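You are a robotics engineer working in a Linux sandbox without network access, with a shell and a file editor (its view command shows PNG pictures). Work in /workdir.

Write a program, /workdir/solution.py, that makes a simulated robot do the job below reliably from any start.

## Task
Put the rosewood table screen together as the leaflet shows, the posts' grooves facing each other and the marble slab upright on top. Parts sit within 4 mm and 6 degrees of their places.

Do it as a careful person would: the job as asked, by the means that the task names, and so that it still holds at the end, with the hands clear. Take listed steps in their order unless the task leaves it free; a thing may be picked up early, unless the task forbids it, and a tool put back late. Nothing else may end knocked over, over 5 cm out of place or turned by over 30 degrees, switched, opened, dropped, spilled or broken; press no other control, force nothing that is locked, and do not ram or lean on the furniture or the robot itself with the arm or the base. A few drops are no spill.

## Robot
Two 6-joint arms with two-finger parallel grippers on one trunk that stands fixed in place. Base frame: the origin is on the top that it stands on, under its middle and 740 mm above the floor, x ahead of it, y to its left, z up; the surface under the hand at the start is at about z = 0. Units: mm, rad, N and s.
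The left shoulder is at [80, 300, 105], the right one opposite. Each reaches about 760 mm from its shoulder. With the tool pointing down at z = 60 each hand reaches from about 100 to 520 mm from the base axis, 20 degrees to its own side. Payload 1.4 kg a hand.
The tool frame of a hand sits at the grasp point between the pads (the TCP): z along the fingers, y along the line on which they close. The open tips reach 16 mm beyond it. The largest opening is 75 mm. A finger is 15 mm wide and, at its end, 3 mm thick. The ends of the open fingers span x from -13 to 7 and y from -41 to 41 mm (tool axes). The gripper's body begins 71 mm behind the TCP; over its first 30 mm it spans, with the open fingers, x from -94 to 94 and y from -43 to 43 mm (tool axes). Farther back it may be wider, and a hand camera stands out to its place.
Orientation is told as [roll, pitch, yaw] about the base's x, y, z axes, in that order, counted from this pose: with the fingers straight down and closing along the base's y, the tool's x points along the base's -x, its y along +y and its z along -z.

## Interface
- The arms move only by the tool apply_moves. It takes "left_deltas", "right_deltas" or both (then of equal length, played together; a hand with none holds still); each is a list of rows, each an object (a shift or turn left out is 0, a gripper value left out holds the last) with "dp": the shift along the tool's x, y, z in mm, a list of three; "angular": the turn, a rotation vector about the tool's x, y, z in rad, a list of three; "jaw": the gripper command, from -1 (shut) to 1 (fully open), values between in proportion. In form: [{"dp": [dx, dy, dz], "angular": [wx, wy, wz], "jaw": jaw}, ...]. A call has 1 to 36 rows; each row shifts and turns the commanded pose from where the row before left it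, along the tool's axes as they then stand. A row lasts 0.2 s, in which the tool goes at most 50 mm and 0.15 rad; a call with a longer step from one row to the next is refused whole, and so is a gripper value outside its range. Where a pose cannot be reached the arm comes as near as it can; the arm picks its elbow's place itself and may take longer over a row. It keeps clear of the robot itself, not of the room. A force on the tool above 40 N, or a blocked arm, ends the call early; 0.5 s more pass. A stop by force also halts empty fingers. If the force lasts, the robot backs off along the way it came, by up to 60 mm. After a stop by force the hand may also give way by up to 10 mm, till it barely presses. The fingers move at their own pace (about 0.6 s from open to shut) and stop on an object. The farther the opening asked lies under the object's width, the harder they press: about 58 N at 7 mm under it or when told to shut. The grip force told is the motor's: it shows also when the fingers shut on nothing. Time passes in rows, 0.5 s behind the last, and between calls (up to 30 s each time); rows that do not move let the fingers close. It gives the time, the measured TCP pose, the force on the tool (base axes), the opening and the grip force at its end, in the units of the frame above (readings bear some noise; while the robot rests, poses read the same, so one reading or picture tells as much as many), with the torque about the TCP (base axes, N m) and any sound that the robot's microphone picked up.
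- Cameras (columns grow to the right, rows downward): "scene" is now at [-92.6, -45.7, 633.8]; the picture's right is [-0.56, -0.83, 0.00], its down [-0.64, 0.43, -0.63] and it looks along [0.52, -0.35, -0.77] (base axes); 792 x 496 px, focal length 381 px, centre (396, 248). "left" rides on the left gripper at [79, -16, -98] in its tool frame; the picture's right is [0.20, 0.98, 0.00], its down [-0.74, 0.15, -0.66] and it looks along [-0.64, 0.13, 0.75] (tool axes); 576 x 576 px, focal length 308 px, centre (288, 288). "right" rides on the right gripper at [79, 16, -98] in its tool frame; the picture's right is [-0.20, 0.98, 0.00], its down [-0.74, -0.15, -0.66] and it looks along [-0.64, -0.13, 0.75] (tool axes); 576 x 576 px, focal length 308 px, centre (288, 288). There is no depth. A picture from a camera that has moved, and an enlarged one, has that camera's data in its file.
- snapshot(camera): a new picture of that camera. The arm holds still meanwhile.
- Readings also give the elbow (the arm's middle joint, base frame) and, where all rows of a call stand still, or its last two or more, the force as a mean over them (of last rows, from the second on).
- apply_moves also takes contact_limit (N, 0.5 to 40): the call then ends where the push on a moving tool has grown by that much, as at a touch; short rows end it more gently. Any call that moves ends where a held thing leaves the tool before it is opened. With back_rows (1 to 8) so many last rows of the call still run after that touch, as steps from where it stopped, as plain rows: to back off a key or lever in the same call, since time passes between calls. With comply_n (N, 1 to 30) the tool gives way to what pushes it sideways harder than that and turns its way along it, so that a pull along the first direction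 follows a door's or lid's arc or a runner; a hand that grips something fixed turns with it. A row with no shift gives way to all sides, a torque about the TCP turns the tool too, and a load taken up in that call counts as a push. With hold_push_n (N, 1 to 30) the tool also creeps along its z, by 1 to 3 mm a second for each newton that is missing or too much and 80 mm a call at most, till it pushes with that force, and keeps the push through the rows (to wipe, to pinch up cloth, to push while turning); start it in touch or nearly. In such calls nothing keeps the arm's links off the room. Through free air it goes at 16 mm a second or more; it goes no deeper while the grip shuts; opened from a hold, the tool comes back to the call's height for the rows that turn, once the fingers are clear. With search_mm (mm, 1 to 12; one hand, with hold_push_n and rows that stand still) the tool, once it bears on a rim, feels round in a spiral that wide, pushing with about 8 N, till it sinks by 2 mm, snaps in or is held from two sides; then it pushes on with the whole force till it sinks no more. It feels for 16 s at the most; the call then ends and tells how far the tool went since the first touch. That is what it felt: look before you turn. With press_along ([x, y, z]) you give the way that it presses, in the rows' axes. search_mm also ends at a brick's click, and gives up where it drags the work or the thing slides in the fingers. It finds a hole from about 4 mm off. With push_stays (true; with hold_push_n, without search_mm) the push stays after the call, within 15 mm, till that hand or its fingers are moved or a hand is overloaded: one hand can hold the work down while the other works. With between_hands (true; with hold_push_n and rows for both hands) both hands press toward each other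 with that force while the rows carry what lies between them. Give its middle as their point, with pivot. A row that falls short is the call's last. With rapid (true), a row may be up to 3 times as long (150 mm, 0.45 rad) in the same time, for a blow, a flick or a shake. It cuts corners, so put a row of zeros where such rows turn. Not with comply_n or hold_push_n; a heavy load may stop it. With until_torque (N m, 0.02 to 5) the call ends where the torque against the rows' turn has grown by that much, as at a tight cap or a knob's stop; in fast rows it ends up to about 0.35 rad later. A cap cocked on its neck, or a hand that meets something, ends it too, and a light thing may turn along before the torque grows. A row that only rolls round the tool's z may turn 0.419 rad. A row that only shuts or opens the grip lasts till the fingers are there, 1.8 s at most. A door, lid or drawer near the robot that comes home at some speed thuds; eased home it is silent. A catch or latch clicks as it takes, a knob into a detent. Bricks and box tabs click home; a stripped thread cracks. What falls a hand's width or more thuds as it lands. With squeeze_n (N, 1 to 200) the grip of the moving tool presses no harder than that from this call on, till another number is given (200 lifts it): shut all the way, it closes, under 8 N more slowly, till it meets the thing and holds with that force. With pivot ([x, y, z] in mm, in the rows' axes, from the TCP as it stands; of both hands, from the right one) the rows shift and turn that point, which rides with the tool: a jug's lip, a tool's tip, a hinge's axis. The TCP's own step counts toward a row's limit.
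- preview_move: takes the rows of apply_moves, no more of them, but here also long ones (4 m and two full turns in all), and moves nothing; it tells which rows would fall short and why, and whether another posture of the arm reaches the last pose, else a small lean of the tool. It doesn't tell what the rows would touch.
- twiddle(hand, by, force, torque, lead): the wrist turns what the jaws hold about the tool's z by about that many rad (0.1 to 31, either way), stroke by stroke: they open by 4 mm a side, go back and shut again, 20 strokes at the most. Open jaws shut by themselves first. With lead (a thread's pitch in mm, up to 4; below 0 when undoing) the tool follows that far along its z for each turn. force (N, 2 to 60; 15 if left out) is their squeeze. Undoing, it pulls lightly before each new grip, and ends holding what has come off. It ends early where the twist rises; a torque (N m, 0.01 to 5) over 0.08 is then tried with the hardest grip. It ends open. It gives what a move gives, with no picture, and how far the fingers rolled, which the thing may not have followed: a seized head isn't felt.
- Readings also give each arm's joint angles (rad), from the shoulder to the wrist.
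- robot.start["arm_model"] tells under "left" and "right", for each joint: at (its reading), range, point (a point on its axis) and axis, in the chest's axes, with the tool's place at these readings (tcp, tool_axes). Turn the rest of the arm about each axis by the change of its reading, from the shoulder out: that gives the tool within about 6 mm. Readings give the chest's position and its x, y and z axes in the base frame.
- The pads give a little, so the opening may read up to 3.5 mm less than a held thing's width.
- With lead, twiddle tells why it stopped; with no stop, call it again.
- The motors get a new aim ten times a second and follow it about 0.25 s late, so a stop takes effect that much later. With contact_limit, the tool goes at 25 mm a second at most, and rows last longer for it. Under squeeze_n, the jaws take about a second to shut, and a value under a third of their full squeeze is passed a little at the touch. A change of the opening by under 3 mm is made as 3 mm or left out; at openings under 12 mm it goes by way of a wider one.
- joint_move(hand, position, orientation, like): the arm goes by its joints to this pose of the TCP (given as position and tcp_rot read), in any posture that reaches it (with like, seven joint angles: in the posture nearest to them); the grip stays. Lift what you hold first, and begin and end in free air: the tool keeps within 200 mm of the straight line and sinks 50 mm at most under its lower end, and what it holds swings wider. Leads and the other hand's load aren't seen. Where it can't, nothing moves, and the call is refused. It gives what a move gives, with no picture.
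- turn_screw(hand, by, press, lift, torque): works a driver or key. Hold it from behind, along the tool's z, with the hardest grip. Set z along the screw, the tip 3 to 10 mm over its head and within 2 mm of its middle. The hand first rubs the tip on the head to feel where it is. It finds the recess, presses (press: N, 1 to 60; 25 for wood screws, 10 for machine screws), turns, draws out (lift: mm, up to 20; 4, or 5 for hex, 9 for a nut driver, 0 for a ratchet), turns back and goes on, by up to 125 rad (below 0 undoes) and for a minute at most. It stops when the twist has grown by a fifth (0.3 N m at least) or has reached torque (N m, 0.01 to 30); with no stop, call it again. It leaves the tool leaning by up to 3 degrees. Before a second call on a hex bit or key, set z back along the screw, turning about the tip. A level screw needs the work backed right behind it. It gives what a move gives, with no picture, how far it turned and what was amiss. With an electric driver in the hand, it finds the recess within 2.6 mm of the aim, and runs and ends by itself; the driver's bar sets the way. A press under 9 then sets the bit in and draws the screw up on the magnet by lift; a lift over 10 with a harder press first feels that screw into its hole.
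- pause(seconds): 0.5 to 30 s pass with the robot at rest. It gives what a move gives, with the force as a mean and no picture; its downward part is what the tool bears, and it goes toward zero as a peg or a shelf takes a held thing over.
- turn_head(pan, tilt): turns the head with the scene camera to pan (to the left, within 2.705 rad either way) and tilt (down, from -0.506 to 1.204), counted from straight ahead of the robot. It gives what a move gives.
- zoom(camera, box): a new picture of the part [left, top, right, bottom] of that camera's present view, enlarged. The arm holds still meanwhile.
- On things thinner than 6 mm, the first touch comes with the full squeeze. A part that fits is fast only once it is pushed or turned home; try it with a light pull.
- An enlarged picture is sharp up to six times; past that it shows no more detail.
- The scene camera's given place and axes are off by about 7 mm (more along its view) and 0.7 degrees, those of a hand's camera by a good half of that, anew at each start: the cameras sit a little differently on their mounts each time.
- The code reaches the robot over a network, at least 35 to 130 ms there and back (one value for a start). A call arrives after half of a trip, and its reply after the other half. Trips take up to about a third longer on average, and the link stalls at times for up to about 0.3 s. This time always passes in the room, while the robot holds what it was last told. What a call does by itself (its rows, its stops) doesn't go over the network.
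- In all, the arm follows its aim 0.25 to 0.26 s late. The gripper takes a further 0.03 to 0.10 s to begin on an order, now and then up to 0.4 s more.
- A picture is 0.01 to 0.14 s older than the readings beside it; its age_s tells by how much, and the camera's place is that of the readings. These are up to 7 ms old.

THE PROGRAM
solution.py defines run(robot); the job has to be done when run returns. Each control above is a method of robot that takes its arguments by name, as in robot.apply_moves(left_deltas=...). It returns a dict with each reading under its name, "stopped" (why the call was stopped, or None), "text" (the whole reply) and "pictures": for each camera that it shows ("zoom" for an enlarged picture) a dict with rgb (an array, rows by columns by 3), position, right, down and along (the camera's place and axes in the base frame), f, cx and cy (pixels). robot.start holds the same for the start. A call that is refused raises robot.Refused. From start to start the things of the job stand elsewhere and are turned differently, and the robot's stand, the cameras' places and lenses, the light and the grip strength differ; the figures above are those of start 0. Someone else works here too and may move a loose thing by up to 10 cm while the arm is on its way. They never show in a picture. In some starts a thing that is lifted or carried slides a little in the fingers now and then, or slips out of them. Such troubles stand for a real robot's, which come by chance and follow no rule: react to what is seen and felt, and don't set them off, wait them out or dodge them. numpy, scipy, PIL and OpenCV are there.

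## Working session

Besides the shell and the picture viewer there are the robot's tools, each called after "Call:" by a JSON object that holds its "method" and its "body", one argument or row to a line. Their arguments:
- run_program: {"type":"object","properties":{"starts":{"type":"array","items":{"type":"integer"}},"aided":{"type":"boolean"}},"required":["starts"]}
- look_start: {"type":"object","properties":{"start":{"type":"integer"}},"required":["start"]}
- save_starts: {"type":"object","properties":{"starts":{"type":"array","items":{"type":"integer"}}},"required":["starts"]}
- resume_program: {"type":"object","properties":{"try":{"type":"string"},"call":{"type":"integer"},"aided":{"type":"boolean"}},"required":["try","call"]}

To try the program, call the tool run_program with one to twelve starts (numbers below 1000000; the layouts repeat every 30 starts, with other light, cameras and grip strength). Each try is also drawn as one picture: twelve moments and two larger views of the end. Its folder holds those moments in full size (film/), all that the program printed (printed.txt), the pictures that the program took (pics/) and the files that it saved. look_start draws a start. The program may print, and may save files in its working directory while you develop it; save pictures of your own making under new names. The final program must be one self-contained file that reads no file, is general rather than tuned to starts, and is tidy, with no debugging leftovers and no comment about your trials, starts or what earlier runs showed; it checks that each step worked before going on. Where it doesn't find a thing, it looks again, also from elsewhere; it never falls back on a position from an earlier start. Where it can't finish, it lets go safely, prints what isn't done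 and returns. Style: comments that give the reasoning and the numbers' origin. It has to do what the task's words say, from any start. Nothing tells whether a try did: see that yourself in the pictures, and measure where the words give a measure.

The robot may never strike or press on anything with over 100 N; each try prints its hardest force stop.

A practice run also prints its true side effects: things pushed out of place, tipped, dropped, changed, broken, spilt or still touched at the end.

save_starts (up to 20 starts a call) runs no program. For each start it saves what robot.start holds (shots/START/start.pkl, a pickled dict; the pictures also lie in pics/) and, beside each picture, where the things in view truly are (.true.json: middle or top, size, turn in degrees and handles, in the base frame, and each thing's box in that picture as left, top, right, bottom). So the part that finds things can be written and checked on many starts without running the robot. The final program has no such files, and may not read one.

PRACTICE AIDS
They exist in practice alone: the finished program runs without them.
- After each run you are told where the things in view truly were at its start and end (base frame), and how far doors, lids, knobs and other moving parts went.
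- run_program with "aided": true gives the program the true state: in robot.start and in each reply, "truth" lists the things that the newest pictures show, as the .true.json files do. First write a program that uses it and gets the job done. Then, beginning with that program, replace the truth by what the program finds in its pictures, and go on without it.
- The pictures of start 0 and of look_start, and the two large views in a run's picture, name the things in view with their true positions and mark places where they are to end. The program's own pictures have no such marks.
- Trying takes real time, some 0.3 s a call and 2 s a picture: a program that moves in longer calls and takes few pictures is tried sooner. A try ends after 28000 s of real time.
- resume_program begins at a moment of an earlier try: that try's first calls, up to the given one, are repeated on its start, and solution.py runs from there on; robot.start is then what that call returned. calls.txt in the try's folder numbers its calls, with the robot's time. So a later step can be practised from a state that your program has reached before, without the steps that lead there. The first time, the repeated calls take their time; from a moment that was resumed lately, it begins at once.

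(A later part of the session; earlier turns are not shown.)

```bash
cd /workdir; python3 -c "
import json,pickle
from PIL import Image
for s in range(30):
    seen={}
    for c in ['scene','right','left']:
        for t in json.load(open(f'shots/{s}/pics/000_{c}.true.json'))['things']:
            seen[(t['name'],tuple(t['centre']))]=t
    d=pickle.load(open(f'shots/{s}/start.pkl','rb'))
    print('==',s,d['head pan, tilt'],d['pictures']['scene']['position'],d['pictures']['scene']['f'],d['pictures']['right']['f'])
    for (n,c),t in seen.items():
        if n in('screen stand','grooved post','carved bracket','carved panel','cross rail','marble slab','leaflet'): print('   ',n,c,t['size'],t['yaw'],t['tilt'])
for k in range(3):
    im=Image.new('RGB',(792*2,496*5))
    for i in range(10):
        im.paste(Image.open(f'shots/{k*10+i}/pics/000_scene.png'),((i%2)*792,(i//2)*496))
    im.save(f'pics/m{k}.png')
"
```

```text
== 0 [-0.595, 0.887] [-92.6 -45.7 633.8] 381.4 308.3
    screen stand (209.0, -312.0, 14.0) [184.0, 128.0, 28.0] 92.0 0
    grooved post (225.0, -521.0, 9.0) [18.0, 20.0, 143.0] 76.0 90
    grooved post (335.0, -563.0, 9.0) [18.0, 20.0, 143.0] 73.0 90
    carved bracket (184.0, -18.0, 46.0) [36.0, 8.0, 77.0] -166.0 0
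    carved bracket (193.0, -57.0, 46.0) [36.0, 8.0, 77.0] -166.0 0
    carved bracket (203.0, -96.0, 46.0) [36.0, 8.0, 77.0] -166.0 0
    carved bracket (212.0, -135.0, 46.0) [36.0, 8.0, 77.0] -166.0 0
    carved panel (245.0, -65.0, 25.0) [147.0, 8.0, 38.0] -76.0 0
    cross rail (44.0, -519.0, 8.0) [147.0, 18.0, 16.0] -98.0 0
    marble slab (289.0, -54.0, 89.0) [147.0, 14.0, 165.0] -76.0 0
    leaflet (551.0, -316.0, 133.0) [420.0, 193.0, 265.0] -104.0 0
== 1 [-0.244, 1.108] [-95.8 -16.  617.3] 338.0 308.3
    screen stand (229.0, -199.0, 14.0) [184.0, 128.0, 28.0] -82.0 0
    grooved post (340.0, -385.0, 9.0) [18.0, 20.0, 143.0] 86.0 90
    grooved post (280.0, -416.0, 9.0) [18.0, 20.0, 143.0] 79.0 90
    carved bracket (145.0, 70.0, 46.0) [36.0, 8.0, 77.0] -146.0 0
    carved bracket (167.0, 37.0, 46.0) [36.0, 8.0, 77.0] -146.0 0
    carved bracket (190.0, 4.0, 46.0) [36.0, 8.0, 77.0] -146.0 0
    carved bracket (212.0, -29.0, 46.0) [36.0, 8.0, 77.0] -146.0 0
    carved panel (218.0, 48.0, 25.0) [147.0, 8.0, 38.0] -56.0 0
    cross rail (120.0, -441.0, 8.0) [147.0, 18.0, 16.0] 80.0 0
    marble slab (256.0, 74.0, 89.0) [147.0, 14.0, 165.0] -56.0 0
    leaflet (548.0, -311.0, 133.0) [420.0, 193.0, 265.0] -109.0 0
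== 2 [-0.504, 0.939] [-91.5 -37.8 629.5] 354.0 308.3
    screen stand (247.0, -188.0, 14.0) [184.0, 128.0, 28.0] -143.0 0
    grooved post (194.0, -400.0, 9.0) [18.0, 20.0, 143.0] 89.0 90
    grooved post (252.0, -411.0, 9.0) [18.0, 20.0, 143.0] 99.0 90
    carved bracket (140.0, 107.0, 46.0) [36.0, 8.0, 77.0] 174.0 0
    carved bracket (136.0, 67.0, 46.0) [36.0, 8.0, 77.0] 174.0 0
    carved bracket (132.0, 28.0, 46.0) [36.0, 8.0, 77.0] 174.0 0
    carved bracket (128.0, -12.0, 46.0) [36.0, 8.0, 77.0] 174.0 0
    carved panel (182.0, 43.0, 25.0) [147.0, 8.0, 38.0] -96.0 0
    cross rail (347.0, -389.0, 8.0) [147.0, 18.0, 16.0] -125.0 0
    marble slab (228.0, 38.0, 89.0) [147.0, 14.0, 165.0] -96.0 0
    leaflet (511.0, -197.0, 133.0) [420.0, 193.0, 265.0] -89.0 0
== 3 [0.007, 0.942] [-8.210e+01  5.000e-01  6.293e+02] 305.3 308.3
    screen stand (277.0, 34.0, 14.0) [184.0, 128.0, 28.0] -122.0 0
    grooved post (159.0, -185.0, 9.0) [18.0, 20.0, 143.0] 122.0 90
    grooved post (256.0, -196.0, 9.0) [18.0, 20.0, 143.0] 91.0 90
    carved bracket (266.0, 318.0, 46.0) [36.0, 8.0, 77.0] -171.0 0
    carved bracket (272.0, 278.0, 46.0) [36.0, 8.0, 77.0] -171.0 0
    carved bracket (279.0, 239.0, 46.0) [36.0, 8.0, 77.0] -171.0 0
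    carved bracket (285.0, 200.0, 46.0) [36.0, 8.0, 77.0] -171.0 0
    carved panel (323.0, 266.0, 25.0) [147.0, 8.0, 38.0] -81.0 0
    cross rail (348.0, -186.0, 8.0) [147.0, 18.0, 16.0] 62.0 0
    marble slab (368.0, 274.0, 89.0) [147.0, 14.0, 165.0] -81.0 0
    leaflet (545.0, 31.0, 133.0) [420.0, 193.0, 265.0] -82.0 0
== 4 [-0.574, 1.002] [-97.9 -40.2 624.7] 364.6 308.3
    screen stand (254.0, -291.0, 14.0) [184.0, 128.0, 28.0] 137.0 0
    grooved post (141.0, -495.0, 9.0) [18.0, 20.0, 143.0] 68.0 90
    grooved post (324.0, -572.0, 9.0) [18.0, 20.0, 143.0] 81.0 90
    carved bracket (272.0, -1.0, 46.0) [36.0, 8.0, 77.0] -166.0 0
    carved bracket (282.0, -40.0, 46.0) [36.0, 8.0, 77.0] -166.0 0
    carved bracket (291.0, -79.0, 46.0) [36.0, 8.0, 77.0] -166.0 0
    carved bracket (301.0, -118.0, 46.0) [36.0, 8.0, 77.0] -166.0 0
    carved panel (333.0, -48.0, 25.0) [147.0, 8.0, 38.0] -76.0 0
    cross rail (407.0, -563.0, 8.0) [147.0, 18.0, 16.0] -81.0 0
    marble slab (378.0, -37.0, 89.0) [147.0, 14.0, 165.0] -76.0 0
    leaflet (542.0, -257.0, 133.0) [420.0, 193.0, 265.0] -88.0 0
== 5 [-0.271, 0.96] [-86.  -20.6 627.9] 396.5 308.3
    screen stand (304.0, -107.0, 14.0) [184.0, 128.0, 28.0] 171.0 0
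    grooved post (335.0, -412.0, 9.0) [18.0, 20.0, 143.0] 91.0 90
    grooved post (200.0, -392.0, 9.0) [18.0, 20.0, 143.0] 59.0 90
    carved bracket (324.0, 147.0, 46.0) [36.0, 8.0, 77.0] -173.0 0
    carved bracket (329.0, 107.0, 46.0) [36.0, 8.0, 77.0] -173.0 0
    carved bracket (334.0, 67.0, 46.0) [36.0, 8.0, 77.0] -173.0 0
    carved bracket (338.0, 28.0, 46.0) [36.0, 8.0, 77.0] -173.0 0
    carved panel (379.0, 93.0, 25.0) [147.0, 8.0, 38.0] -83.0 0
    cross rail (346.0, -259.0, 8.0) [147.0, 18.0, 16.0] -137.0 0
    marble slab (425.0, 98.0, 89.0) [147.0, 14.0, 165.0] -83.0 0
== 6 [-0.768, 0.766] [-96.7 -61.2 643.9] 332.4 308.3
    screen stand (257.0, -329.0, 14.0) [184.0, 128.0, 28.0] -94.0 0
    grooved post (117.0, -469.0, 9.0) [18.0, 20.0, 143.0] 63.0 90
    grooved post (192.0, -515.0, 9.0) [18.0, 20.0, 143.0] 86.0 90
    carved bracket (327.0, -24.0, 46.0) [36.0, 8.0, 77.0] 172.0 0
    carved bracket (321.0, -64.0, 46.0) [36.0, 8.0, 77.0] 172.0 0
    carved bracket (315.0, -103.0, 46.0) [36.0, 8.0, 77.0] 172.0 0
    carved bracket (309.0, -143.0, 46.0) [36.0, 8.0, 77.0] 172.0 0
    carved panel (365.0, -90.0, 25.0) [147.0, 8.0, 38.0] -98.0 0
    cross rail (539.0, -577.0, 8.0) [147.0, 18.0, 16.0] 39.0 0
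    marble slab (411.0, -97.0, 89.0) [147.0, 14.0, 165.0] -98.0 0
    leaflet (571.0, -257.0, 133.0) [420.0, 193.0, 265.0] -90.0 0
== 7 [-0.522, 0.969] [-93.9 -38.  627.4] 375.2 308.3
    screen stand (276.0, -239.0, 14.0) [184.0, 128.0, 28.0] 75.0 0
    grooved post (172.0, -434.0, 9.0) [18.0, 20.0, 143.0] 95.0 90
    grooved post (274.0, -437.0, 9.0) [18.0, 20.0, 143.0] 78.0 90
    carved bracket (146.0, 56.0, 46.0) [36.0, 8.0, 77.0] -163.0 0
    carved bracket (157.0, 17.0, 46.0) [36.0, 8.0, 77.0] -163.0 0
    carved bracket (169.0, -21.0, 46.0) [36.0, 8.0, 77.0] -163.0 0
    carved bracket (180.0, -59.0, 46.0) [36.0, 8.0, 77.0] -163.0 0
    carved panel (209.0, 12.0, 25.0) [147.0, 8.0, 38.0] -73.0 0
    cross rail (376.0, -465.0, 8.0) [147.0, 18.0, 16.0] 63.0 0
    marble slab (253.0, 25.0, 89.0) [147.0, 14.0, 165.0] -73.0 0
== 8 [-0.372, 0.967] [-89.  -27.7 627.4] 324.7 308.3
    screen stand (273.0, -202.0, 14.0) [184.0, 128.0, 28.0] 74.0 0
    grooved post (174.0, -445.0, 9.0) [18.0, 20.0, 143.0] 62.0 90
    grooved post (390.0, -440.0, 9.0) [18.0, 20.0, 143.0] 94.0 90
    carved bracket (306.0, 103.0, 46.0) [36.0, 8.0, 77.0] -178.0 0
    carved bracket (307.0, 63.0, 46.0) [36.0, 8.0, 77.0] -178.0 0
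    carved bracket (308.0, 23.0, 46.0) [36.0, 8.0, 77.0] -178.0 0
    carved bracket (309.0, -17.0, 46.0) [36.0, 8.0, 77.0] -178.0 0
    carved panel (355.0, 44.0, 25.0) [147.0, 8.0, 38.0] -88.0 0
    cross rail (116.0, -108.0, 8.0) [147.0, 18.0, 16.0] -68.0 0
    marble slab (401.0, 46.0, 89.0) [147.0, 14.0, 165.0] -88.0 0
    leaflet (532.0, -305.0, 133.0) [420.0, 193.0, 265.0] -89.0 0
== 9 [-0.49, 1.021] [-96.  -34.2 623.4] 371.8 308.3
    screen stand (201.0, -191.0, 14.0) [184.0, 128.0, 28.0] 83.0 0
    grooved post (162.0, -377.0, 9.0) [18.0, 20.0, 143.0] 84.0 90
    grooved post (252.0, -406.0, 9.0) [18.0, 20.0, 143.0] 81.0 90
    carved bracket (263.0, 102.0, 46.0) [36.0, 8.0, 77.0] 162.0 0
    carved bracket (251.0, 64.0, 46.0) [36.0, 8.0, 77.0] 162.0 0
    carved bracket (239.0, 26.0, 46.0) [36.0, 8.0, 77.0] 162.0 0
    carved bracket (227.0, -12.0, 46.0) [36.0, 8.0, 77.0] 162.0 0
    carved panel (291.0, 30.0, 25.0) [147.0, 8.0, 38.0] -108.0 0
    cross rail (394.0, -279.0, 8.0) [147.0, 18.0, 16.0] 136.0 0
    marble slab (334.0, 16.0, 89.0) [147.0, 14.0, 165.0] -108.0 0
== 10 [-0.08, 1.201] [-101.4   -4.7  611.6] 398.1 308.3
    screen stand (274.0, -70.0, 14.0) [184.0, 128.0, 28.0] -143.0 0
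    grooved post (154.0, -277.0, 9.0) [18.0, 20.0, 143.0] 82.0 90
    grooved post (254.0, -309.0, 9.0) [18.0, 20.0, 143.0] 113.0 90
    carved bracket (245.0, 257.0, 46.0) [36.0, 8.0, 77.0] 152.0 0
    carved bracket (226.0, 222.0, 46.0) [36.0, 8.0, 77.0] 152.0 0
    carved bracket (207.0, 187.0, 46.0) [36.0, 8.0, 77.0] 152.0 0
    carved bracket (188.0, 152.0, 46.0) [36.0, 8.0, 77.0] 152.0 0
    carved panel (259.0, 182.0, 25.0) [147.0, 8.0, 38.0] -118.0 0
    cross rail (15.0, -136.0, 8.0) [147.0, 18.0, 16.0] 9.0 0
    marble slab (300.0, 160.0, 89.0) [147.0, 14.0, 165.0] -118.0 0
    leaflet (543.0, -117.0, 133.0) [420.0, 193.0, 265.0] -84.0 0
== 11 [0.14, 1.033] [-89.   10.  622.5] 321.7 308.3
    screen stand (231.0, 22.0, 14.0) [184.0, 128.0, 28.0] 23.0 0
    grooved post (154.0, -172.0, 9.0) [18.0, 20.0, 143.0] 107.0 90
    grooved post (229.0, -203.0, 9.0) [18.0, 20.0, 143.0] 95.0 90
    carved bracket (254.0, 298.0, 46.0) [36.0, 8.0, 77.0] -167.0 0
    carved bracket (263.0, 259.0, 46.0) [36.0, 8.0, 77.0] -167.0 0
    carved bracket (272.0, 220.0, 46.0) [36.0, 8.0, 77.0] -167.0 0
    carved bracket (281.0, 181.0, 46.0) [36.0, 8.0, 77.0] -167.0 0
    carved panel (314.0, 251.0, 25.0) [147.0, 8.0, 38.0] -77.0 0
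    cross rail (322.0, -226.0, 8.0) [147.0, 18.0, 16.0] -113.0 0
    marble slab (359.0, 261.0, 89.0) [147.0, 14.0, 165.0] -77.0 0
    leaflet (507.0, -96.0, 133.0) [420.0, 193.0, 265.0] -99.0 0
== 12 [-0.463, 0.979] [-92.4 -33.7 626.5] 399.7 308.3
    screen stand (270.0, -301.0, 14.0) [184.0, 128.0, 28.0] -59.0 0
    grooved post (91.0, -466.0, 9.0) [18.0, 20.0, 143.0] 80.0 90
    grooved post (322.0, -556.0, 9.0) [18.0, 20.0, 143.0] 85.0 90
    carved bracket (160.0, 7.0, 46.0) [36.0, 8.0, 77.0] 178.0 0
    carved bracket (158.0, -33.0, 46.0) [36.0, 8.0, 77.0] 178.0 0
    carved bracket (157.0, -73.0, 46.0) [36.0, 8.0, 77.0] 178.0 0
    carved bracket (155.0, -113.0, 46.0) [36.0, 8.0, 77.0] 178.0 0
    carved panel (206.0, -55.0, 25.0) [147.0, 8.0, 38.0] -92.0 0
    cross rail (415.0, -354.0, 8.0) [147.0, 18.0, 16.0] -98.0 0
    marble slab (251.0, -56.0, 89.0) [147.0, 14.0, 165.0] -92.0 0
== 13 [-0.691, 1.005] [-103.2  -46.9  624.4] 352.5 308.3
    screen stand (317.0, -216.0, 14.0) [184.0, 128.0, 28.0] 180.0 0
    grooved post (169.0, -403.0, 9.0) [18.0, 20.0, 143.0] 62.0 90
    grooved post (257.0, -445.0, 9.0) [18.0, 20.0, 143.0] 100.0 90
    carved bracket (210.0, 65.0, 46.0) [36.0, 8.0, 77.0] 152.0 0
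    carved bracket (191.0, 29.0, 46.0) [36.0, 8.0, 77.0] 152.0 0
    carved bracket (172.0, -6.0, 46.0) [36.0, 8.0, 77.0] 152.0 0
    carved bracket (153.0, -41.0, 46.0) [36.0, 8.0, 77.0] 152.0 0
    carved panel (224.0, -11.0, 25.0) [147.0, 8.0, 38.0] -118.0 0
    cross rail (408.0, -417.0, 8.0) [147.0, 18.0, 16.0] -69.0 0
    marble slab (264.0, -33.0, 89.0) [147.0, 14.0, 165.0] -118.0 0
== 14 [-0.548, 0.942] [-93.4 -40.6 629.3] 319.9 308.3
    screen stand (203.0, -232.0, 14.0) [184.0, 128.0, 28.0] -90.0 0
    grooved post (183.0, -470.0, 9.0) [18.0, 20.0, 143.0] 58.0 90
    grooved post (319.0, -338.0, 9.0) [18.0, 20.0, 143.0] 101.0 90
    carved bracket (158.0, 97.0, 46.0) [36.0, 8.0, 77.0] -161.0 0
    carved bracket (171.0, 59.0, 46.0) [36.0, 8.0, 77.0] -161.0 0
    carved bracket (185.0, 21.0, 46.0) [36.0, 8.0, 77.0] -161.0 0
    carved bracket (198.0, -17.0, 46.0) [36.0, 8.0, 77.0] -161.0 0
    carved panel (223.0, 56.0, 25.0) [147.0, 8.0, 38.0] -71.0 0
    cross rail (314.0, -165.0, 8.0) [147.0, 18.0, 16.0] 95.0 0
    marble slab (267.0, 71.0, 89.0) [147.0, 14.0, 165.0] -71.0 0
== 15 [-0.162, 1.155] [-98.3 -10.1 614.3] 341.9 308.3
    screen stand (98.0, -145.0, 14.0) [184.0, 128.0, 28.0] -15.0 0
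    grooved post (172.0, -324.0, 9.0) [18.0, 20.0, 143.0] 92.0 90
    grooved post (299.0, -407.0, 9.0) [18.0, 20.0, 143.0] 72.0 90
    carved bracket (102.0, 104.0, 46.0) [36.0, 8.0, 77.0] -165.0 0
    carved bracket (113.0, 65.0, 46.0) [36.0, 8.0, 77.0] -165.0 0
    carved bracket (123.0, 26.0, 46.0) [36.0, 8.0, 77.0] -165.0 0
    carved bracket (133.0, -12.0, 46.0) [36.0, 8.0, 77.0] -165.0 0
    carved panel (164.0, 58.0, 25.0) [147.0, 8.0, 38.0] -75.0 0
    cross rail (300.0, -141.0, 8.0) [147.0, 18.0, 16.0] -69.0 0
    marble slab (209.0, 70.0, 89.0) [147.0, 14.0, 165.0] -75.0 0
    leaflet (538.0, -214.0, 133.0) [420.0, 193.0, 265.0] -92.0 0
== 16 [-0.283, 1.018] [-90.  -20.3 623.6] 402.5 308.3
    screen stand (229.0, -207.0, 14.0) [184.0, 128.0, 28.0] -101.0 0
    grooved post (178.0, -415.0, 9.0) [18.0, 20.0, 143.0] 63.0 90
    grooved post (284.0, -418.0, 9.0) [18.0, 20.0, 143.0] 114.0 90
    carved bracket (262.0, 73.0, 46.0) [36.0, 8.0, 77.0] -147.0 0
    carved bracket (283.0, 39.0, 46.0) [36.0, 8.0, 77.0] -147.0 0
    carved bracket (305.0, 5.0, 46.0) [36.0, 8.0, 77.0] -147.0 0
    carved bracket (326.0, -28.0, 46.0) [36.0, 8.0, 77.0] -147.0 0
    carved panel (334.0, 48.0, 25.0) [147.0, 8.0, 38.0] -57.0 0
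    cross rail (391.0, -548.0, 8.0) [147.0, 18.0, 16.0] -119.0 0
    marble slab (373.0, 73.0, 89.0) [147.0, 14.0, 165.0] -57.0 0
== 17 [-0.246, 0.913] [-82.6 -19.5 631.7] 356.0 308.3
    screen stand (252.0, -267.0, 14.0) [184.0, 128.0, 28.0] -5.0 0
    grooved post (209.0, -461.0, 9.0) [18.0, 20.0, 143.0] 70.0 90
    grooved post (288.0, -456.0, 9.0) [18.0, 20.0, 143.0] 91.0 90
    carved bracket (101.0, -17.0, 46.0) [36.0, 8.0, 77.0] -156.0 0
    carved bracket (117.0, -54.0, 46.0) [36.0, 8.0, 77.0] -156.0 0
    carved bracket (133.0, -90.0, 46.0) [36.0, 8.0, 77.0] -156.0 0
    carved bracket (149.0, -127.0, 46.0) [36.0, 8.0, 77.0] -156.0 0
    carved panel (169.0, -53.0, 25.0) [147.0, 8.0, 38.0] -66.0 0
    cross rail (444.0, -474.0, 8.0) [147.0, 18.0, 16.0] -22.0 0
    marble slab (211.0, -34.0, 89.0) [147.0, 14.0, 165.0] -66.0 0
    leaflet (504.0, -139.0, 133.0) [420.0, 193.0, 265.0] -95.0 0
== 18 [-0.698, 1.073] [-107.3  -44.3  619.6] 341.5 308.3
    screen stand (264.0, -325.0, 14.0) [184.0, 128.0, 28.0] -8.0 0
    grooved post (335.0, -556.0, 9.0) [18.0, 20.0, 143.0] 95.0 90
    grooved post (263.0, -510.0, 9.0) [18.0, 20.0, 143.0] 85.0 90
    carved bracket (151.0, 0.0, 46.0) [36.0, 8.0, 77.0] 169.0 0
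    carved bracket (143.0, -39.0, 46.0) [36.0, 8.0, 77.0] 169.0 0
    carved bracket (135.0, -78.0, 46.0) [36.0, 8.0, 77.0] 169.0 0
    carved bracket (127.0, -117.0, 46.0) [36.0, 8.0, 77.0] 169.0 0
    carved panel (186.0, -68.0, 25.0) [147.0, 8.0, 38.0] -101.0 0
    cross rail (210.0, -508.0, 8.0) [147.0, 18.0, 16.0] 96.0 0
    marble slab (231.0, -77.0, 89.0) [147.0, 14.0, 165.0] -101.0 0
    leaflet (542.0, -345.0, 133.0) [420.0, 193.0, 265.0] -73.0 0
== 19 [-0.393, 1.066] [-95.9 -26.6 620.2] 353.4 308.3
    screen stand (228.0, -339.0, 14.0) [184.0, 128.0, 28.0] -103.0 0
    grooved post (220.0, -556.0, 9.0) [18.0, 20.0, 143.0] 84.0 90
    grooved post (280.0, -549.0, 9.0) [18.0, 20.0, 143.0] 91.0 90
    carved bracket (252.0, -4.0, 46.0) [36.0, 8.0, 77.0] 166.0 0
    carved bracket (242.0, -43.0, 46.0) [36.0, 8.0, 77.0] 166.0 0
    carved bracket (233.0, -82.0, 46.0) [36.0, 8.0, 77.0] 166.0 0
    carved bracket (223.0, -121.0, 46.0) [36.0, 8.0, 77.0] 166.0 0
    carved panel (284.0, -74.0, 25.0) [147.0, 8.0, 38.0] -104.0 0
    cross rail (323.0, -578.0, 8.0) [147.0, 18.0, 16.0] -90.0 0
    marble slab (329.0, -86.0, 89.0) [147.0, 14.0, 165.0] -104.0 0
== 20 [-0.435, 1.065] [-97.  -29.2 620.3] 351.9 308.3
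    screen stand (357.0, -204.0, 14.0) [184.0, 128.0, 28.0] 91.0 0
    grooved post (162.0, -416.0, 9.0) [18.0, 20.0, 143.0] 76.0 90
    grooved post (250.0, -424.0, 9.0) [18.0, 20.0, 143.0] 67.0 90
    carved bracket (310.0, 91.0, 46.0) [36.0, 8.0, 77.0] 169.0 0
    carved bracket (302.0, 52.0, 46.0) [36.0, 8.0, 77.0] 169.0 0
    carved bracket (295.0, 12.0, 46.0) [36.0, 8.0, 77.0] 169.0 0
    carved bracket (287.0, -27.0, 46.0) [36.0, 8.0, 77.0] 169.0 0
    carved panel (345.0, 23.0, 25.0) [147.0, 8.0, 38.0] -101.0 0
    cross rail (414.0, -426.0, 8.0) [147.0, 18.0, 16.0] -99.0 0
    marble slab (391.0, 14.0, 89.0) [147.0, 14.0, 165.0] -101.0 0
== 21 [-0.227, 0.916] [-82.4 -17.9 631.4] 314.0 308.3
    screen stand (215.0, -174.0, 14.0) [184.0, 128.0, 28.0] -116.0 0
    grooved post (148.0, -417.0, 9.0) [18.0, 20.0, 143.0] 81.0 90
    grooved post (213.0, -396.0, 9.0) [18.0, 20.0, 143.0] 86.0 90
    carved bracket (255.0, 139.0, 46.0) [36.0, 8.0, 77.0] 148.0 0
    carved bracket (234.0, 105.0, 46.0) [36.0, 8.0, 77.0] 148.0 0
    carved bracket (212.0, 71.0, 46.0) [36.0, 8.0, 77.0] 148.0 0
    carved bracket (191.0, 38.0, 46.0) [36.0, 8.0, 77.0] 148.0 0
    carved panel (264.0, 63.0, 25.0) [147.0, 8.0, 38.0] -122.0 0
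    cross rail (388.0, -161.0, 8.0) [147.0, 18.0, 16.0] 84.0 0
    marble slab (302.0, 38.0, 89.0) [147.0, 14.0, 165.0] -122.0 0
    leaflet (539.0, -264.0, 133.0) [420.0, 193.0, 265.0] -84.0 0
== 22 [-0.691, 1.042] [-105.2  -45.3  621.8] 382.7 308.3
    screen stand (273.0, -291.0, 14.0) [184.0, 128.0, 28.0] 169.0 0
    grooved post (197.0, -535.0, 9.0) [18.0, 20.0, 143.0] 91.0 90
    grooved post (347.0, -566.0, 9.0) [18.0, 20.0, 143.0] 104.0 90
    carved bracket (204.0, -13.0, 46.0) [36.0, 8.0, 77.0] 180.0 0
    carved bracket (204.0, -53.0, 46.0) [36.0, 8.0, 77.0] 180.0 0
    carved bracket (203.0, -93.0, 46.0) [36.0, 8.0, 77.0] 180.0 0
    carved bracket (203.0, -133.0, 46.0) [36.0, 8.0, 77.0] 180.0 0
    carved panel (252.0, -73.0, 25.0) [147.0, 8.0, 38.0] -90.0 0
    cross rail (11.0, -490.0, 8.0) [147.0, 18.0, 16.0] 98.0 0
    marble slab (298.0, -73.0, 89.0) [147.0, 14.0, 165.0] -90.0 0
== 23 [-0.328, 0.813] [-79.  -27.6 639.8] 377.1 308.3
    screen stand (286.0, -218.0, 14.0) [184.0, 128.0, 28.0] 25.0 0
    grooved post (160.0, -456.0, 9.0) [18.0, 20.0, 143.0] 105.0 90
    carved bracket (339.0, 86.0, 46.0) [36.0, 8.0, 77.0] 151.0 0
    carved bracket (320.0, 51.0, 46.0) [36.0, 8.0, 77.0] 151.0 0
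    carved bracket (300.0, 16.0, 46.0) [36.0, 8.0, 77.0] 151.0 0
    carved bracket (281.0, -19.0, 46.0) [36.0, 8.0, 77.0] 151.0 0
    carved panel (352.0, 11.0, 25.0) [147.0, 8.0, 38.0] -119.0 0
    cross rail (455.0, -483.0, 8.0) [147.0, 18.0, 16.0] -50.0 0
    marble slab (392.0, -12.0, 89.0) [147.0, 14.0, 165.0] -119.0 0
== 24 [-0.337, 0.86] [-81.7 -27.4 635.9] 364.9 308.3
    screen stand (243.0, -223.0, 14.0) [184.0, 128.0, 28.0] -96.0 0
    grooved post (140.0, -411.0, 9.0) [18.0, 20.0, 143.0] 103.0 90
    grooved post (258.0, -441.0, 9.0) [18.0, 20.0, 143.0] 104.0 90
    carved bracket (247.0, 62.0, 46.0) [36.0, 8.0, 77.0] -162.0 0
    carved bracket (260.0, 24.0, 46.0) [36.0, 8.0, 77.0] -162.0 0
    carved bracket (272.0, -14.0, 46.0) [36.0, 8.0, 77.0] -162.0 0
    carved bracket (284.0, -52.0, 46.0) [36.0, 8.0, 77.0] -162.0 0
    carved panel (312.0, 19.0, 25.0) [147.0, 8.0, 38.0] -72.0 0
    cross rail (379.0, -343.0, 8.0) [147.0, 18.0, 16.0] 91.0 0
    marble slab (355.0, 34.0, 89.0) [147.0, 14.0, 165.0] -72.0 0
== 25 [-0.206, 1.063] [-91.9 -14.2 620.4] 386.4 308.3
    screen stand (185.0, -125.0, 14.0) [184.0, 128.0, 28.0] 8.0 0
    grooved post (293.0, -397.0, 9.0) [18.0, 20.0, 143.0] 103.0 90
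    grooved post (214.0, -405.0, 9.0) [18.0, 20.0, 143.0] 87.0 90
    carved bracket (205.0, 150.0, 46.0) [36.0, 8.0, 77.0] -165.0 0
    carved bracket (215.0, 111.0, 46.0) [36.0, 8.0, 77.0] -165.0 0
    carved bracket (226.0, 73.0, 46.0) [36.0, 8.0, 77.0] -165.0 0
    carved bracket (236.0, 34.0, 46.0) [36.0, 8.0, 77.0] -165.0 0
    carved panel (267.0, 104.0, 25.0) [147.0, 8.0, 38.0] -75.0 0
    cross rail (262.0, -261.0, 8.0) [147.0, 18.0, 16.0] 4.0 0
    marble slab (312.0, 116.0, 89.0) [147.0, 14.0, 165.0] -75.0 0
    leaflet (472.0, -251.0, 133.0) [420.0, 193.0, 265.0] -96.0 0
== 26 [-0.019, 1.122] [-94.9  -1.2 616.4] 332.4 308.3
    screen stand (186.0, -96.0, 14.0) [184.0, 128.0, 28.0] -163.0 0
    grooved post (161.0, -315.0, 9.0) [18.0, 20.0, 143.0] 67.0 90
    grooved post (301.0, -298.0, 9.0) [18.0, 20.0, 143.0] 97.0 90
    carved bracket (204.0, 213.0, 46.0) [36.0, 8.0, 77.0] 164.0 0
    carved bracket (193.0, 175.0, 46.0) [36.0, 8.0, 77.0] 164.0 0
    carved bracket (182.0, 136.0, 46.0) [36.0, 8.0, 77.0] 164.0 0
    carved bracket (171.0, 98.0, 46.0) [36.0, 8.0, 77.0] 164.0 0
    carved panel (233.0, 142.0, 25.0) [147.0, 8.0, 38.0] -106.0 0
    cross rail (353.0, -109.0, 8.0) [147.0, 18.0, 16.0] -76.0 0
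    marble slab (278.0, 129.0, 89.0) [147.0, 14.0, 165.0] -106.0 0
    leaflet (538.0, -167.0, 133.0) [420.0, 193.0, 265.0] -91.0 0
== 27 [0.309, 1.051] [-92.8  21.4 621.3] 337.1 308.3
    screen stand (281.0, 94.0, 14.0) [184.0, 128.0, 28.0] -144.0 0
    grooved post (77.0, 142.0, 9.0) [18.0, 20.0, 143.0] 41.0 90
    grooved post (86.0, -35.0, 9.0) [18.0, 20.0, 143.0] 33.0 90
    carved bracket (323.0, 468.0, 46.0) [36.0, 8.0, 77.0] 157.0 0
    carved bracket (308.0, 431.0, 46.0) [36.0, 8.0, 77.0] 157.0 0
    carved bracket (293.0, 394.0, 46.0) [36.0, 8.0, 77.0] 157.0 0
    carved bracket (277.0, 357.0, 46.0) [36.0, 8.0, 77.0] 157.0 0
    carved panel (345.0, 394.0, 25.0) [147.0, 8.0, 38.0] -113.0 0
    cross rail (167.0, -97.0, 8.0) [147.0, 18.0, 16.0] -106.0 0
    marble slab (387.0, 376.0, 89.0) [147.0, 14.0, 165.0] -113.0 0
    leaflet (499.0, -37.0, 133.0) [420.0, 193.0, 265.0] -131.0 0
== 28 [-0.291, 1.033] [-91.4 -20.6 622.4] 304.3 308.3
    screen stand (367.0, -204.0, 14.0) [184.0, 128.0, 28.0] -67.0 0
    grooved post (141.0, -373.0, 9.0) [18.0, 20.0, 143.0] 85.0 90
    grooved post (226.0, -451.0, 9.0) [18.0, 20.0, 143.0] 68.0 90
    carved bracket (170.0, 69.0, 46.0) [36.0, 8.0, 77.0] -164.0 0
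    carved bracket (181.0, 31.0, 46.0) [36.0, 8.0, 77.0] -164.0 0
    carved bracket (192.0, -8.0, 46.0) [36.0, 8.0, 77.0] -164.0 0
    carved bracket (203.0, -46.0, 46.0) [36.0, 8.0, 77.0] -164.0 0
    carved panel (233.0, 25.0, 25.0) [147.0, 8.0, 38.0] -74.0 0
    cross rail (355.0, -430.0, 8.0) [147.0, 18.0, 16.0] 94.0 0
    marble slab (277.0, 37.0, 89.0) [147.0, 14.0, 165.0] -74.0 0
== 29 [-0.623, 0.979] [-98.8 -44.1 626.5] 357.0 308.3
    screen stand (308.0, -342.0, 14.0) [184.0, 128.0, 28.0] -162.0 0
    grooved post (142.0, -475.0, 9.0) [18.0, 20.0, 143.0] 113.0 90
    grooved post (239.0, -540.0, 9.0) [18.0, 20.0, 143.0] 92.0 90
    carved bracket (184.0, -16.0, 46.0) [36.0, 8.0, 77.0] -180.0 0
    carved bracket (184.0, -56.0, 46.0) [36.0, 8.0, 77.0] -180.0 0
    carved bracket (184.0, -96.0, 46.0) [36.0, 8.0, 77.0] -180.0 0
    carved bracket (184.0, -136.0, 46.0) [36.0, 8.0, 77.0] -180.0 0
    carved panel (232.0, -76.0, 25.0) [147.0, 8.0, 38.0] -90.0 0
    cross rail (377.0, -576.0, 8.0) [147.0, 18.0, 16.0] -60.0 0
    marble slab (278.0, -76.0, 89.0) [147.0, 14.0, 165.0] -90.0 0
    leaflet (587.0, -289.0, 133.0) [420.0, 193.0, 265.0] -93.0 0
```

View /workdir/pics/m0.png

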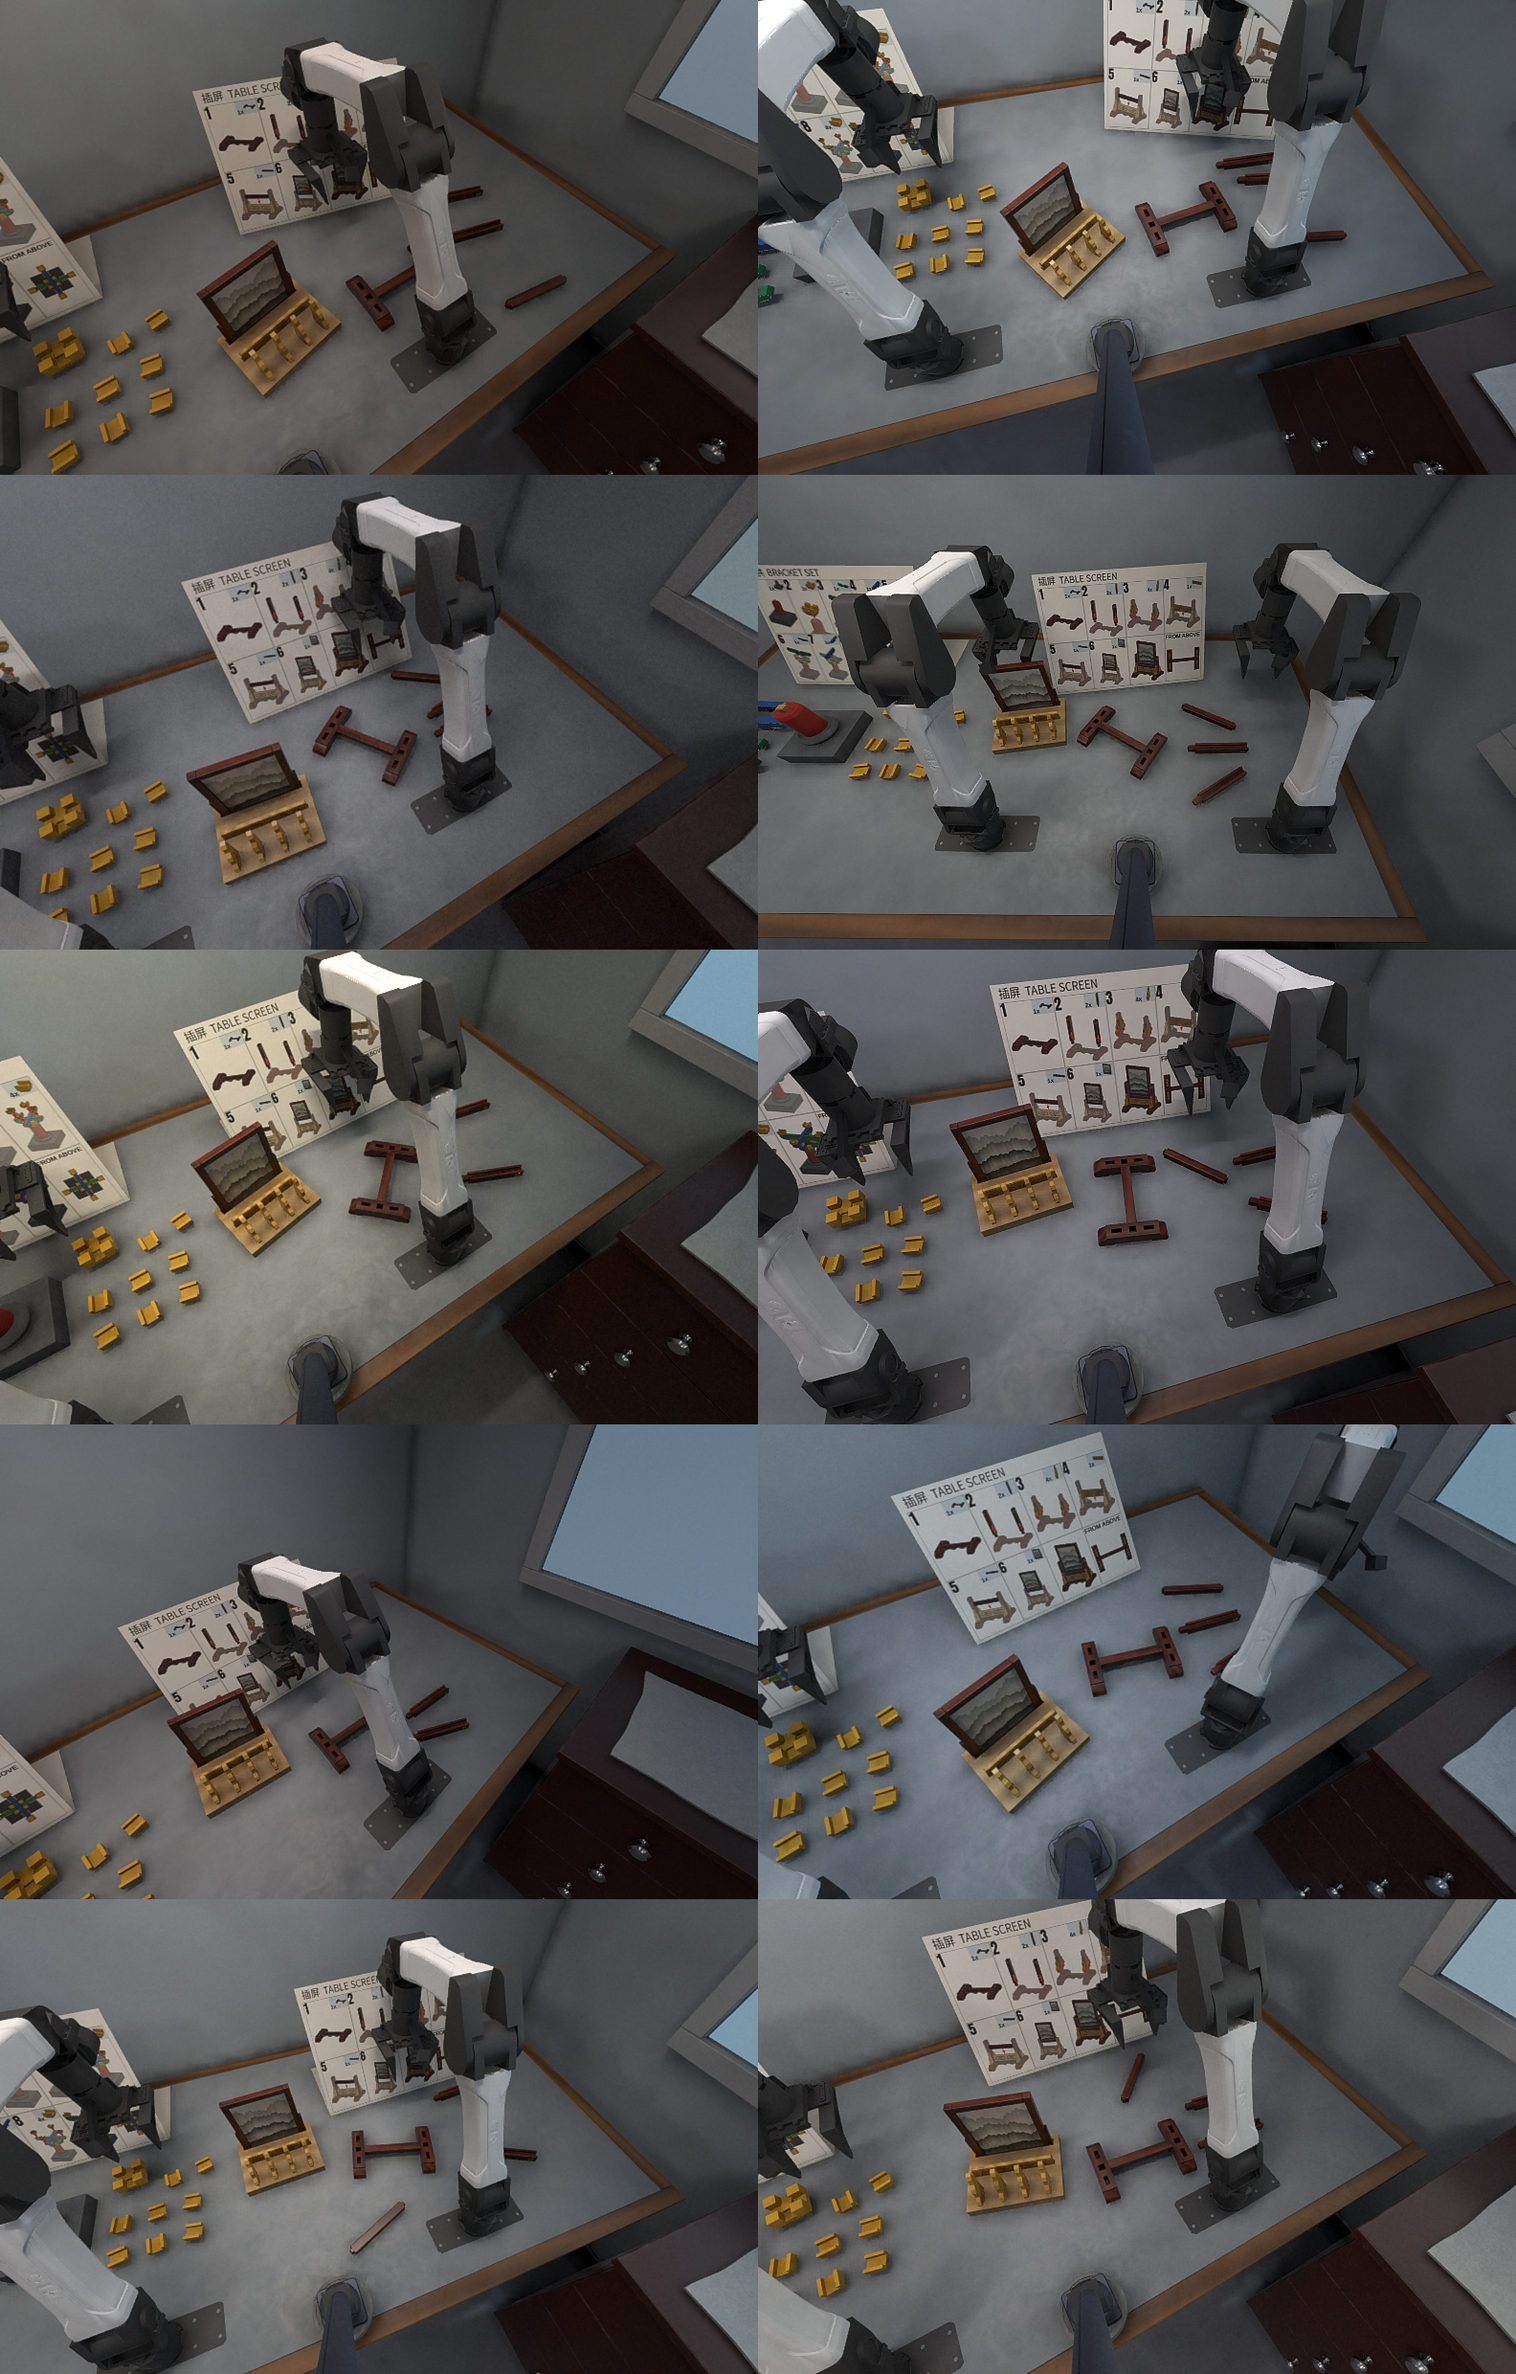

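```bash
cd /workdir; cat > solution.py <<'E'
def run(robot):
    print(robot.start.keys())
    for b in ([280,85,480,235],[285,110,380,170],[370,110,465,170],[295,160,385,225],[375,160,470,225],[230,180,330,300],[235,245,330,300],[330,235,430,325],[430,230,530,350],[440,270,520,300],[445,300,520,350],[430,230,510,275]):
        r=robot.zoom(camera="scene",box=b)
        p=r['pictures']['zoom']
        print(b,p['rgb'].shape,p['f'],p['cx'],p['cy'])
    print(r.keys()); print(r['text'])
    print(r.get('truth'))
E
```

```text
(no output)
```

Call:
{"method": "run_program", "body": {
  "starts": [3],
  "aided": true
}}

```text
start 3: the program ran to its end; ended at 1 s after 12 calls; force stops 0; side effects: none; picture: runs/004_start3/film.png
truly, at the start (base frame, mm): screen stand middle [277.0, 34.0, 14.0], turned -122.0 degrees; grooved post middle [159.0, -185.0, 9.0], turned 122.0 degrees; grooved post middle [256.0, -196.0, 9.0], turned 91.0 degrees; carved bracket middle [266.0, 318.0, 46.0], turned -171.0 degrees; carved bracket middle [272.0, 278.0, 46.0], turned -171.0 degrees; carved bracket middle [279.0, 239.0, 46.0], turned -171.0 degrees; carved bracket middle [285.0, 200.0, 46.0], turned -171.0 degrees; carved panel middle [323.0, 266.0, 25.0], turned -81.0 degrees; cross rail middle [348.0, -186.0, 8.0], turned 62.0 degrees; marble slab middle [368.0, 274.0, 89.0], turned -81.0 degrees; slotted holder middle [319.0, 266.0, 11.0], turned -81.0 degrees; small block middle [338.0, 460.0, 11.0], turned -76.0 degrees; small block middle [188.0, 489.0, 11.0], turned -102.0 degrees; leaflet middle [545.0, 31.0, 133.0], turned -82.0 degrees; small block middle [256.0, 557.0, 11.0], turned -87.0 degrees; large cap block middle [363.0,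 610.0, 18.0], turned -82.0 degrees
truly, at the end (base frame, mm): screen stand middle [277.0, 34.0, 14.0], turned -122.0 degrees; grooved post middle [159.0, -185.0, 9.0], turned 122.0 degrees; grooved post middle [256.0, -196.0, 9.0], turned 91.0 degrees; carved bracket middle [266.0, 318.0, 46.0], turned -171.0 degrees; carved bracket middle [272.0, 278.0, 46.0], turned -171.0 degrees; carved bracket middle [279.0, 239.0, 46.0], turned -171.0 degrees; carved bracket middle [285.0, 200.0, 46.0], turned -171.0 degrees; carved panel middle [323.0, 266.0, 25.0], turned -81.0 degrees; cross rail middle [348.0, -186.0, 8.0], turned 62.0 degrees; marble slab middle [368.0, 274.0, 89.0], turned -81.0 degrees; slotted holder middle [319.0, 266.0, 11.0], turned -81.0 degrees; small block middle [338.0, 460.0, 11.0], turned -76.0 degrees; small block middle [188.0, 489.0, 11.0], turned -102.0 degrees; leaflet middle [545.0, 31.0, 133.0], turned -82.0 degrees; small block middle [256.0, 557.0, 11.0], turned -87.0 degrees; large cap block middle [363.0, 610.0, 18.0], turned -82.0 degrees
6 -435.6 -118.3
[445, 300, 520, 350] (496, 792, 3) 3028.7 -462.1 -515.8
[430, 230, 510, 275] (496, 792, 3) 3022.6 -336.6 203.4
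dict_keys(['stopped', 'text', '9.90 times; it has an f, cx and cy of its own', 'truth', 'pictures'])
9.90 times; it has an f, cx and cy of its own
[{'name': 'screen stand', 'centre': [277.0, 34.0, 14.0], 'size': [184.0, 128.0, 28.0], 'yaw': -122.0, 'tilt': 0, 'foot_top_z': [0.0, 28.0]}, {'name': 'grooved post', 'centre': [159.0, -185.0, 9.0], 'size': [18.0, 20.0, 143.0], 'yaw': 122.0, 'tilt': 90, 'foot_top_z': [0.0, 18.0]}, {'name': 'grooved post', 'centre': [256.0, -196.0, 9.0], 'size': [18.0, 20.0, 143.0], 'yaw': 91.0, 'tilt': 90, 'foot_top_z': [0.0, 18.0]}, {'name': 'carved bracket', 'centre': [266.0, 318.0, 46.0], 'size': [36.0, 8.0, 77.0], 'yaw': -171.0, 'tilt': 0, 'foot_top_z': [7.0, 84.0]}, {'name': 'carved bracket', 'centre': [272.0, 278.0, 46.0], 'size': [36.0, 8.0, 77.0], 'yaw': -171.0, 'tilt': 0, 'foot_top_z': [7.0, 84.0]}, {'name': 'carved bracket', 'centre': [279.0, 239.0, 46.0], 'size': [36.0, 8.0, 77.0], 'yaw': -171.0, 'tilt': 0, 'foot_top_z': [7.0, 84.0]}, {'name': 'carved bracket', 'centre': [285.0, 200.0, 46.0], 'size': [36.0, 8.0, 77.0], 'yaw': -171.0, 'tilt': 0, 'foot_top_z': [7.0, 84.0]}, {'name': 'carved panel', 'centre': [323.0, 266.0, 25.0], 'size': [147.0, 8.0, 38.0], 'yaw': -81.0, 'tilt': 0, 'foot_top_z': [6.0, 44.0]}, {'name': 'cross rail', 'centre': [348.0, -186.0, 8.0], 'size': [147.0, 18.0, 16.0], 'yaw': 62.0, 'tilt': 0, 'foot_top_z': [0.0, 16.0]}, {'name': 'marble slab', 'centre': [368.0, 274.0, 89.0], 'size': [147.0, 14.0, 165.0], 'yaw': -81.0, 'tilt': 0, 'foot_top_z': [6.0, 171.0]}, {'name': 'slotted holder', 'centre': [319.0, 266.0, 11.0], 'size': [172.0, 136.0, 21.0], 'yaw': -81.0, 'tilt': 0, 'foot_top_z': [0.0, 21.0]}, {'name': 'small block', 'centre': [338.0, 460.0, 11.0], 'size': [30.0, 30.0, 21.0], 'yaw': -76.0, 'tilt': 0, 'foot_top_z':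 [0.0, 21.0]}, {'name': 'small block', 'centre': [188.0, 489.0, 11.0], 'size': [30.0, 30.0, 21.0], 'yaw': -102.0, 'tilt': 0, 'foot_top_z': [0.0, 21.0]}, {'name': 'leaflet', 'centre': [545.0, 31.0, 133.0], 'size': [420.0, 193.0, 265.0], 'yaw': -82.0, 'tilt': 0, 'foot_top_z': [0.0, 265.0]}, {'name': 'small block', 'centre': [256.0, 557.0, 11.0], 'size': [30.0, 30.0, 21.0], 'yaw': -87.0, 'tilt': 0, 'foot_top_z': [0.0, 21.0]}, {'name': 'large cap block', 'centre': [363.0, 610.0, 18.0], 'size': [56.0, 56.0, 35.0], 'yaw': -82.0, 'tilt': 0, 'foot_top_z': [0.0, 35.0]}]
```

```bash
cd /workdir; ls -R runs/004_start3 | head -60; cat runs/004_start3/calls.txt | head; python3 -c "
from PIL import Image
import glob
fs=sorted(glob.glob('runs/004_start3/pics/*zoom*.png'))
print(fs)
im=Image.new('RGB',(792*2,496*2))
for i,f in enumerate(fs[1:5]): im.paste(Image.open(f),((i%2)*792,(i//2)*496))
im.save('pics/a.png')
im=Image.new('RGB',(792*2,496*3))
for i,f in enumerate([fs[5],fs[6],fs[7],fs[9],fs[10],fs[11]]): im.paste(Image.open(f),((i%2)*792,(i//2)*496))
im.save('pics/b.png')
"
```

```text
runs/004_start3:
calls.txt
film
film.png
pics
printed.txt
solution.py

runs/004_start3/film:
00_0s.png
01_0s.png
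02_0s.png
03_0s.png
04_0s.png
05_0s.png
06_1s.png
07_1s.png
08_1s.png
09_1s.png
10_1s.png
11_1s.png

runs/004_start3/pics:
000_left.json
000_left.png
000_right.json
000_right.png
000_scene.json
000_scene.png
001_zoom.json
001_zoom.png
002_zoom.json
002_zoom.png
003_zoom.json
003_zoom.png
004_zoom.json
004_zoom.png
005_zoom.json
005_zoom.png
006_zoom.json
006_zoom.png
007_zoom.json
007_zoom.png
008_zoom.json
008_zoom.png
009_zoom.json
009_zoom.png
010_zoom.json
010_zoom.png
011_zoom.json
011_zoom.png
012_zoom.json
012_zoom.png
1 0.1 s zoom
2 0.2 s zoom
3 0.3 s zoom
4 0.5 s zoom
5 0.6 s zoom
6 0.7 s zoom
7 0.8 s zoom
8 0.9 s zoom
9 1.1 s zoom
10 1.2 s zoom
['runs/004_start3/pics/001_zoom.png', 'runs/004_start3/pics/002_zoom.png', 'runs/004_start3/pics/003_zoom.png', 'runs/004_start3/pics/004_zoom.png', 'runs/004_start3/pics/005_zoom.png', 'runs/004_start3/pics/006_zoom.png', 'runs/004_start3/pics/007_zoom.png', 'runs/004_start3/pics/008_zoom.png', 'runs/004_start3/pics/009_zoom.png', 'runs/004_start3/pics/010_zoom.png', 'runs/004_start3/pics/011_zoom.png', 'runs/004_start3/pics/012_zoom.png']
```

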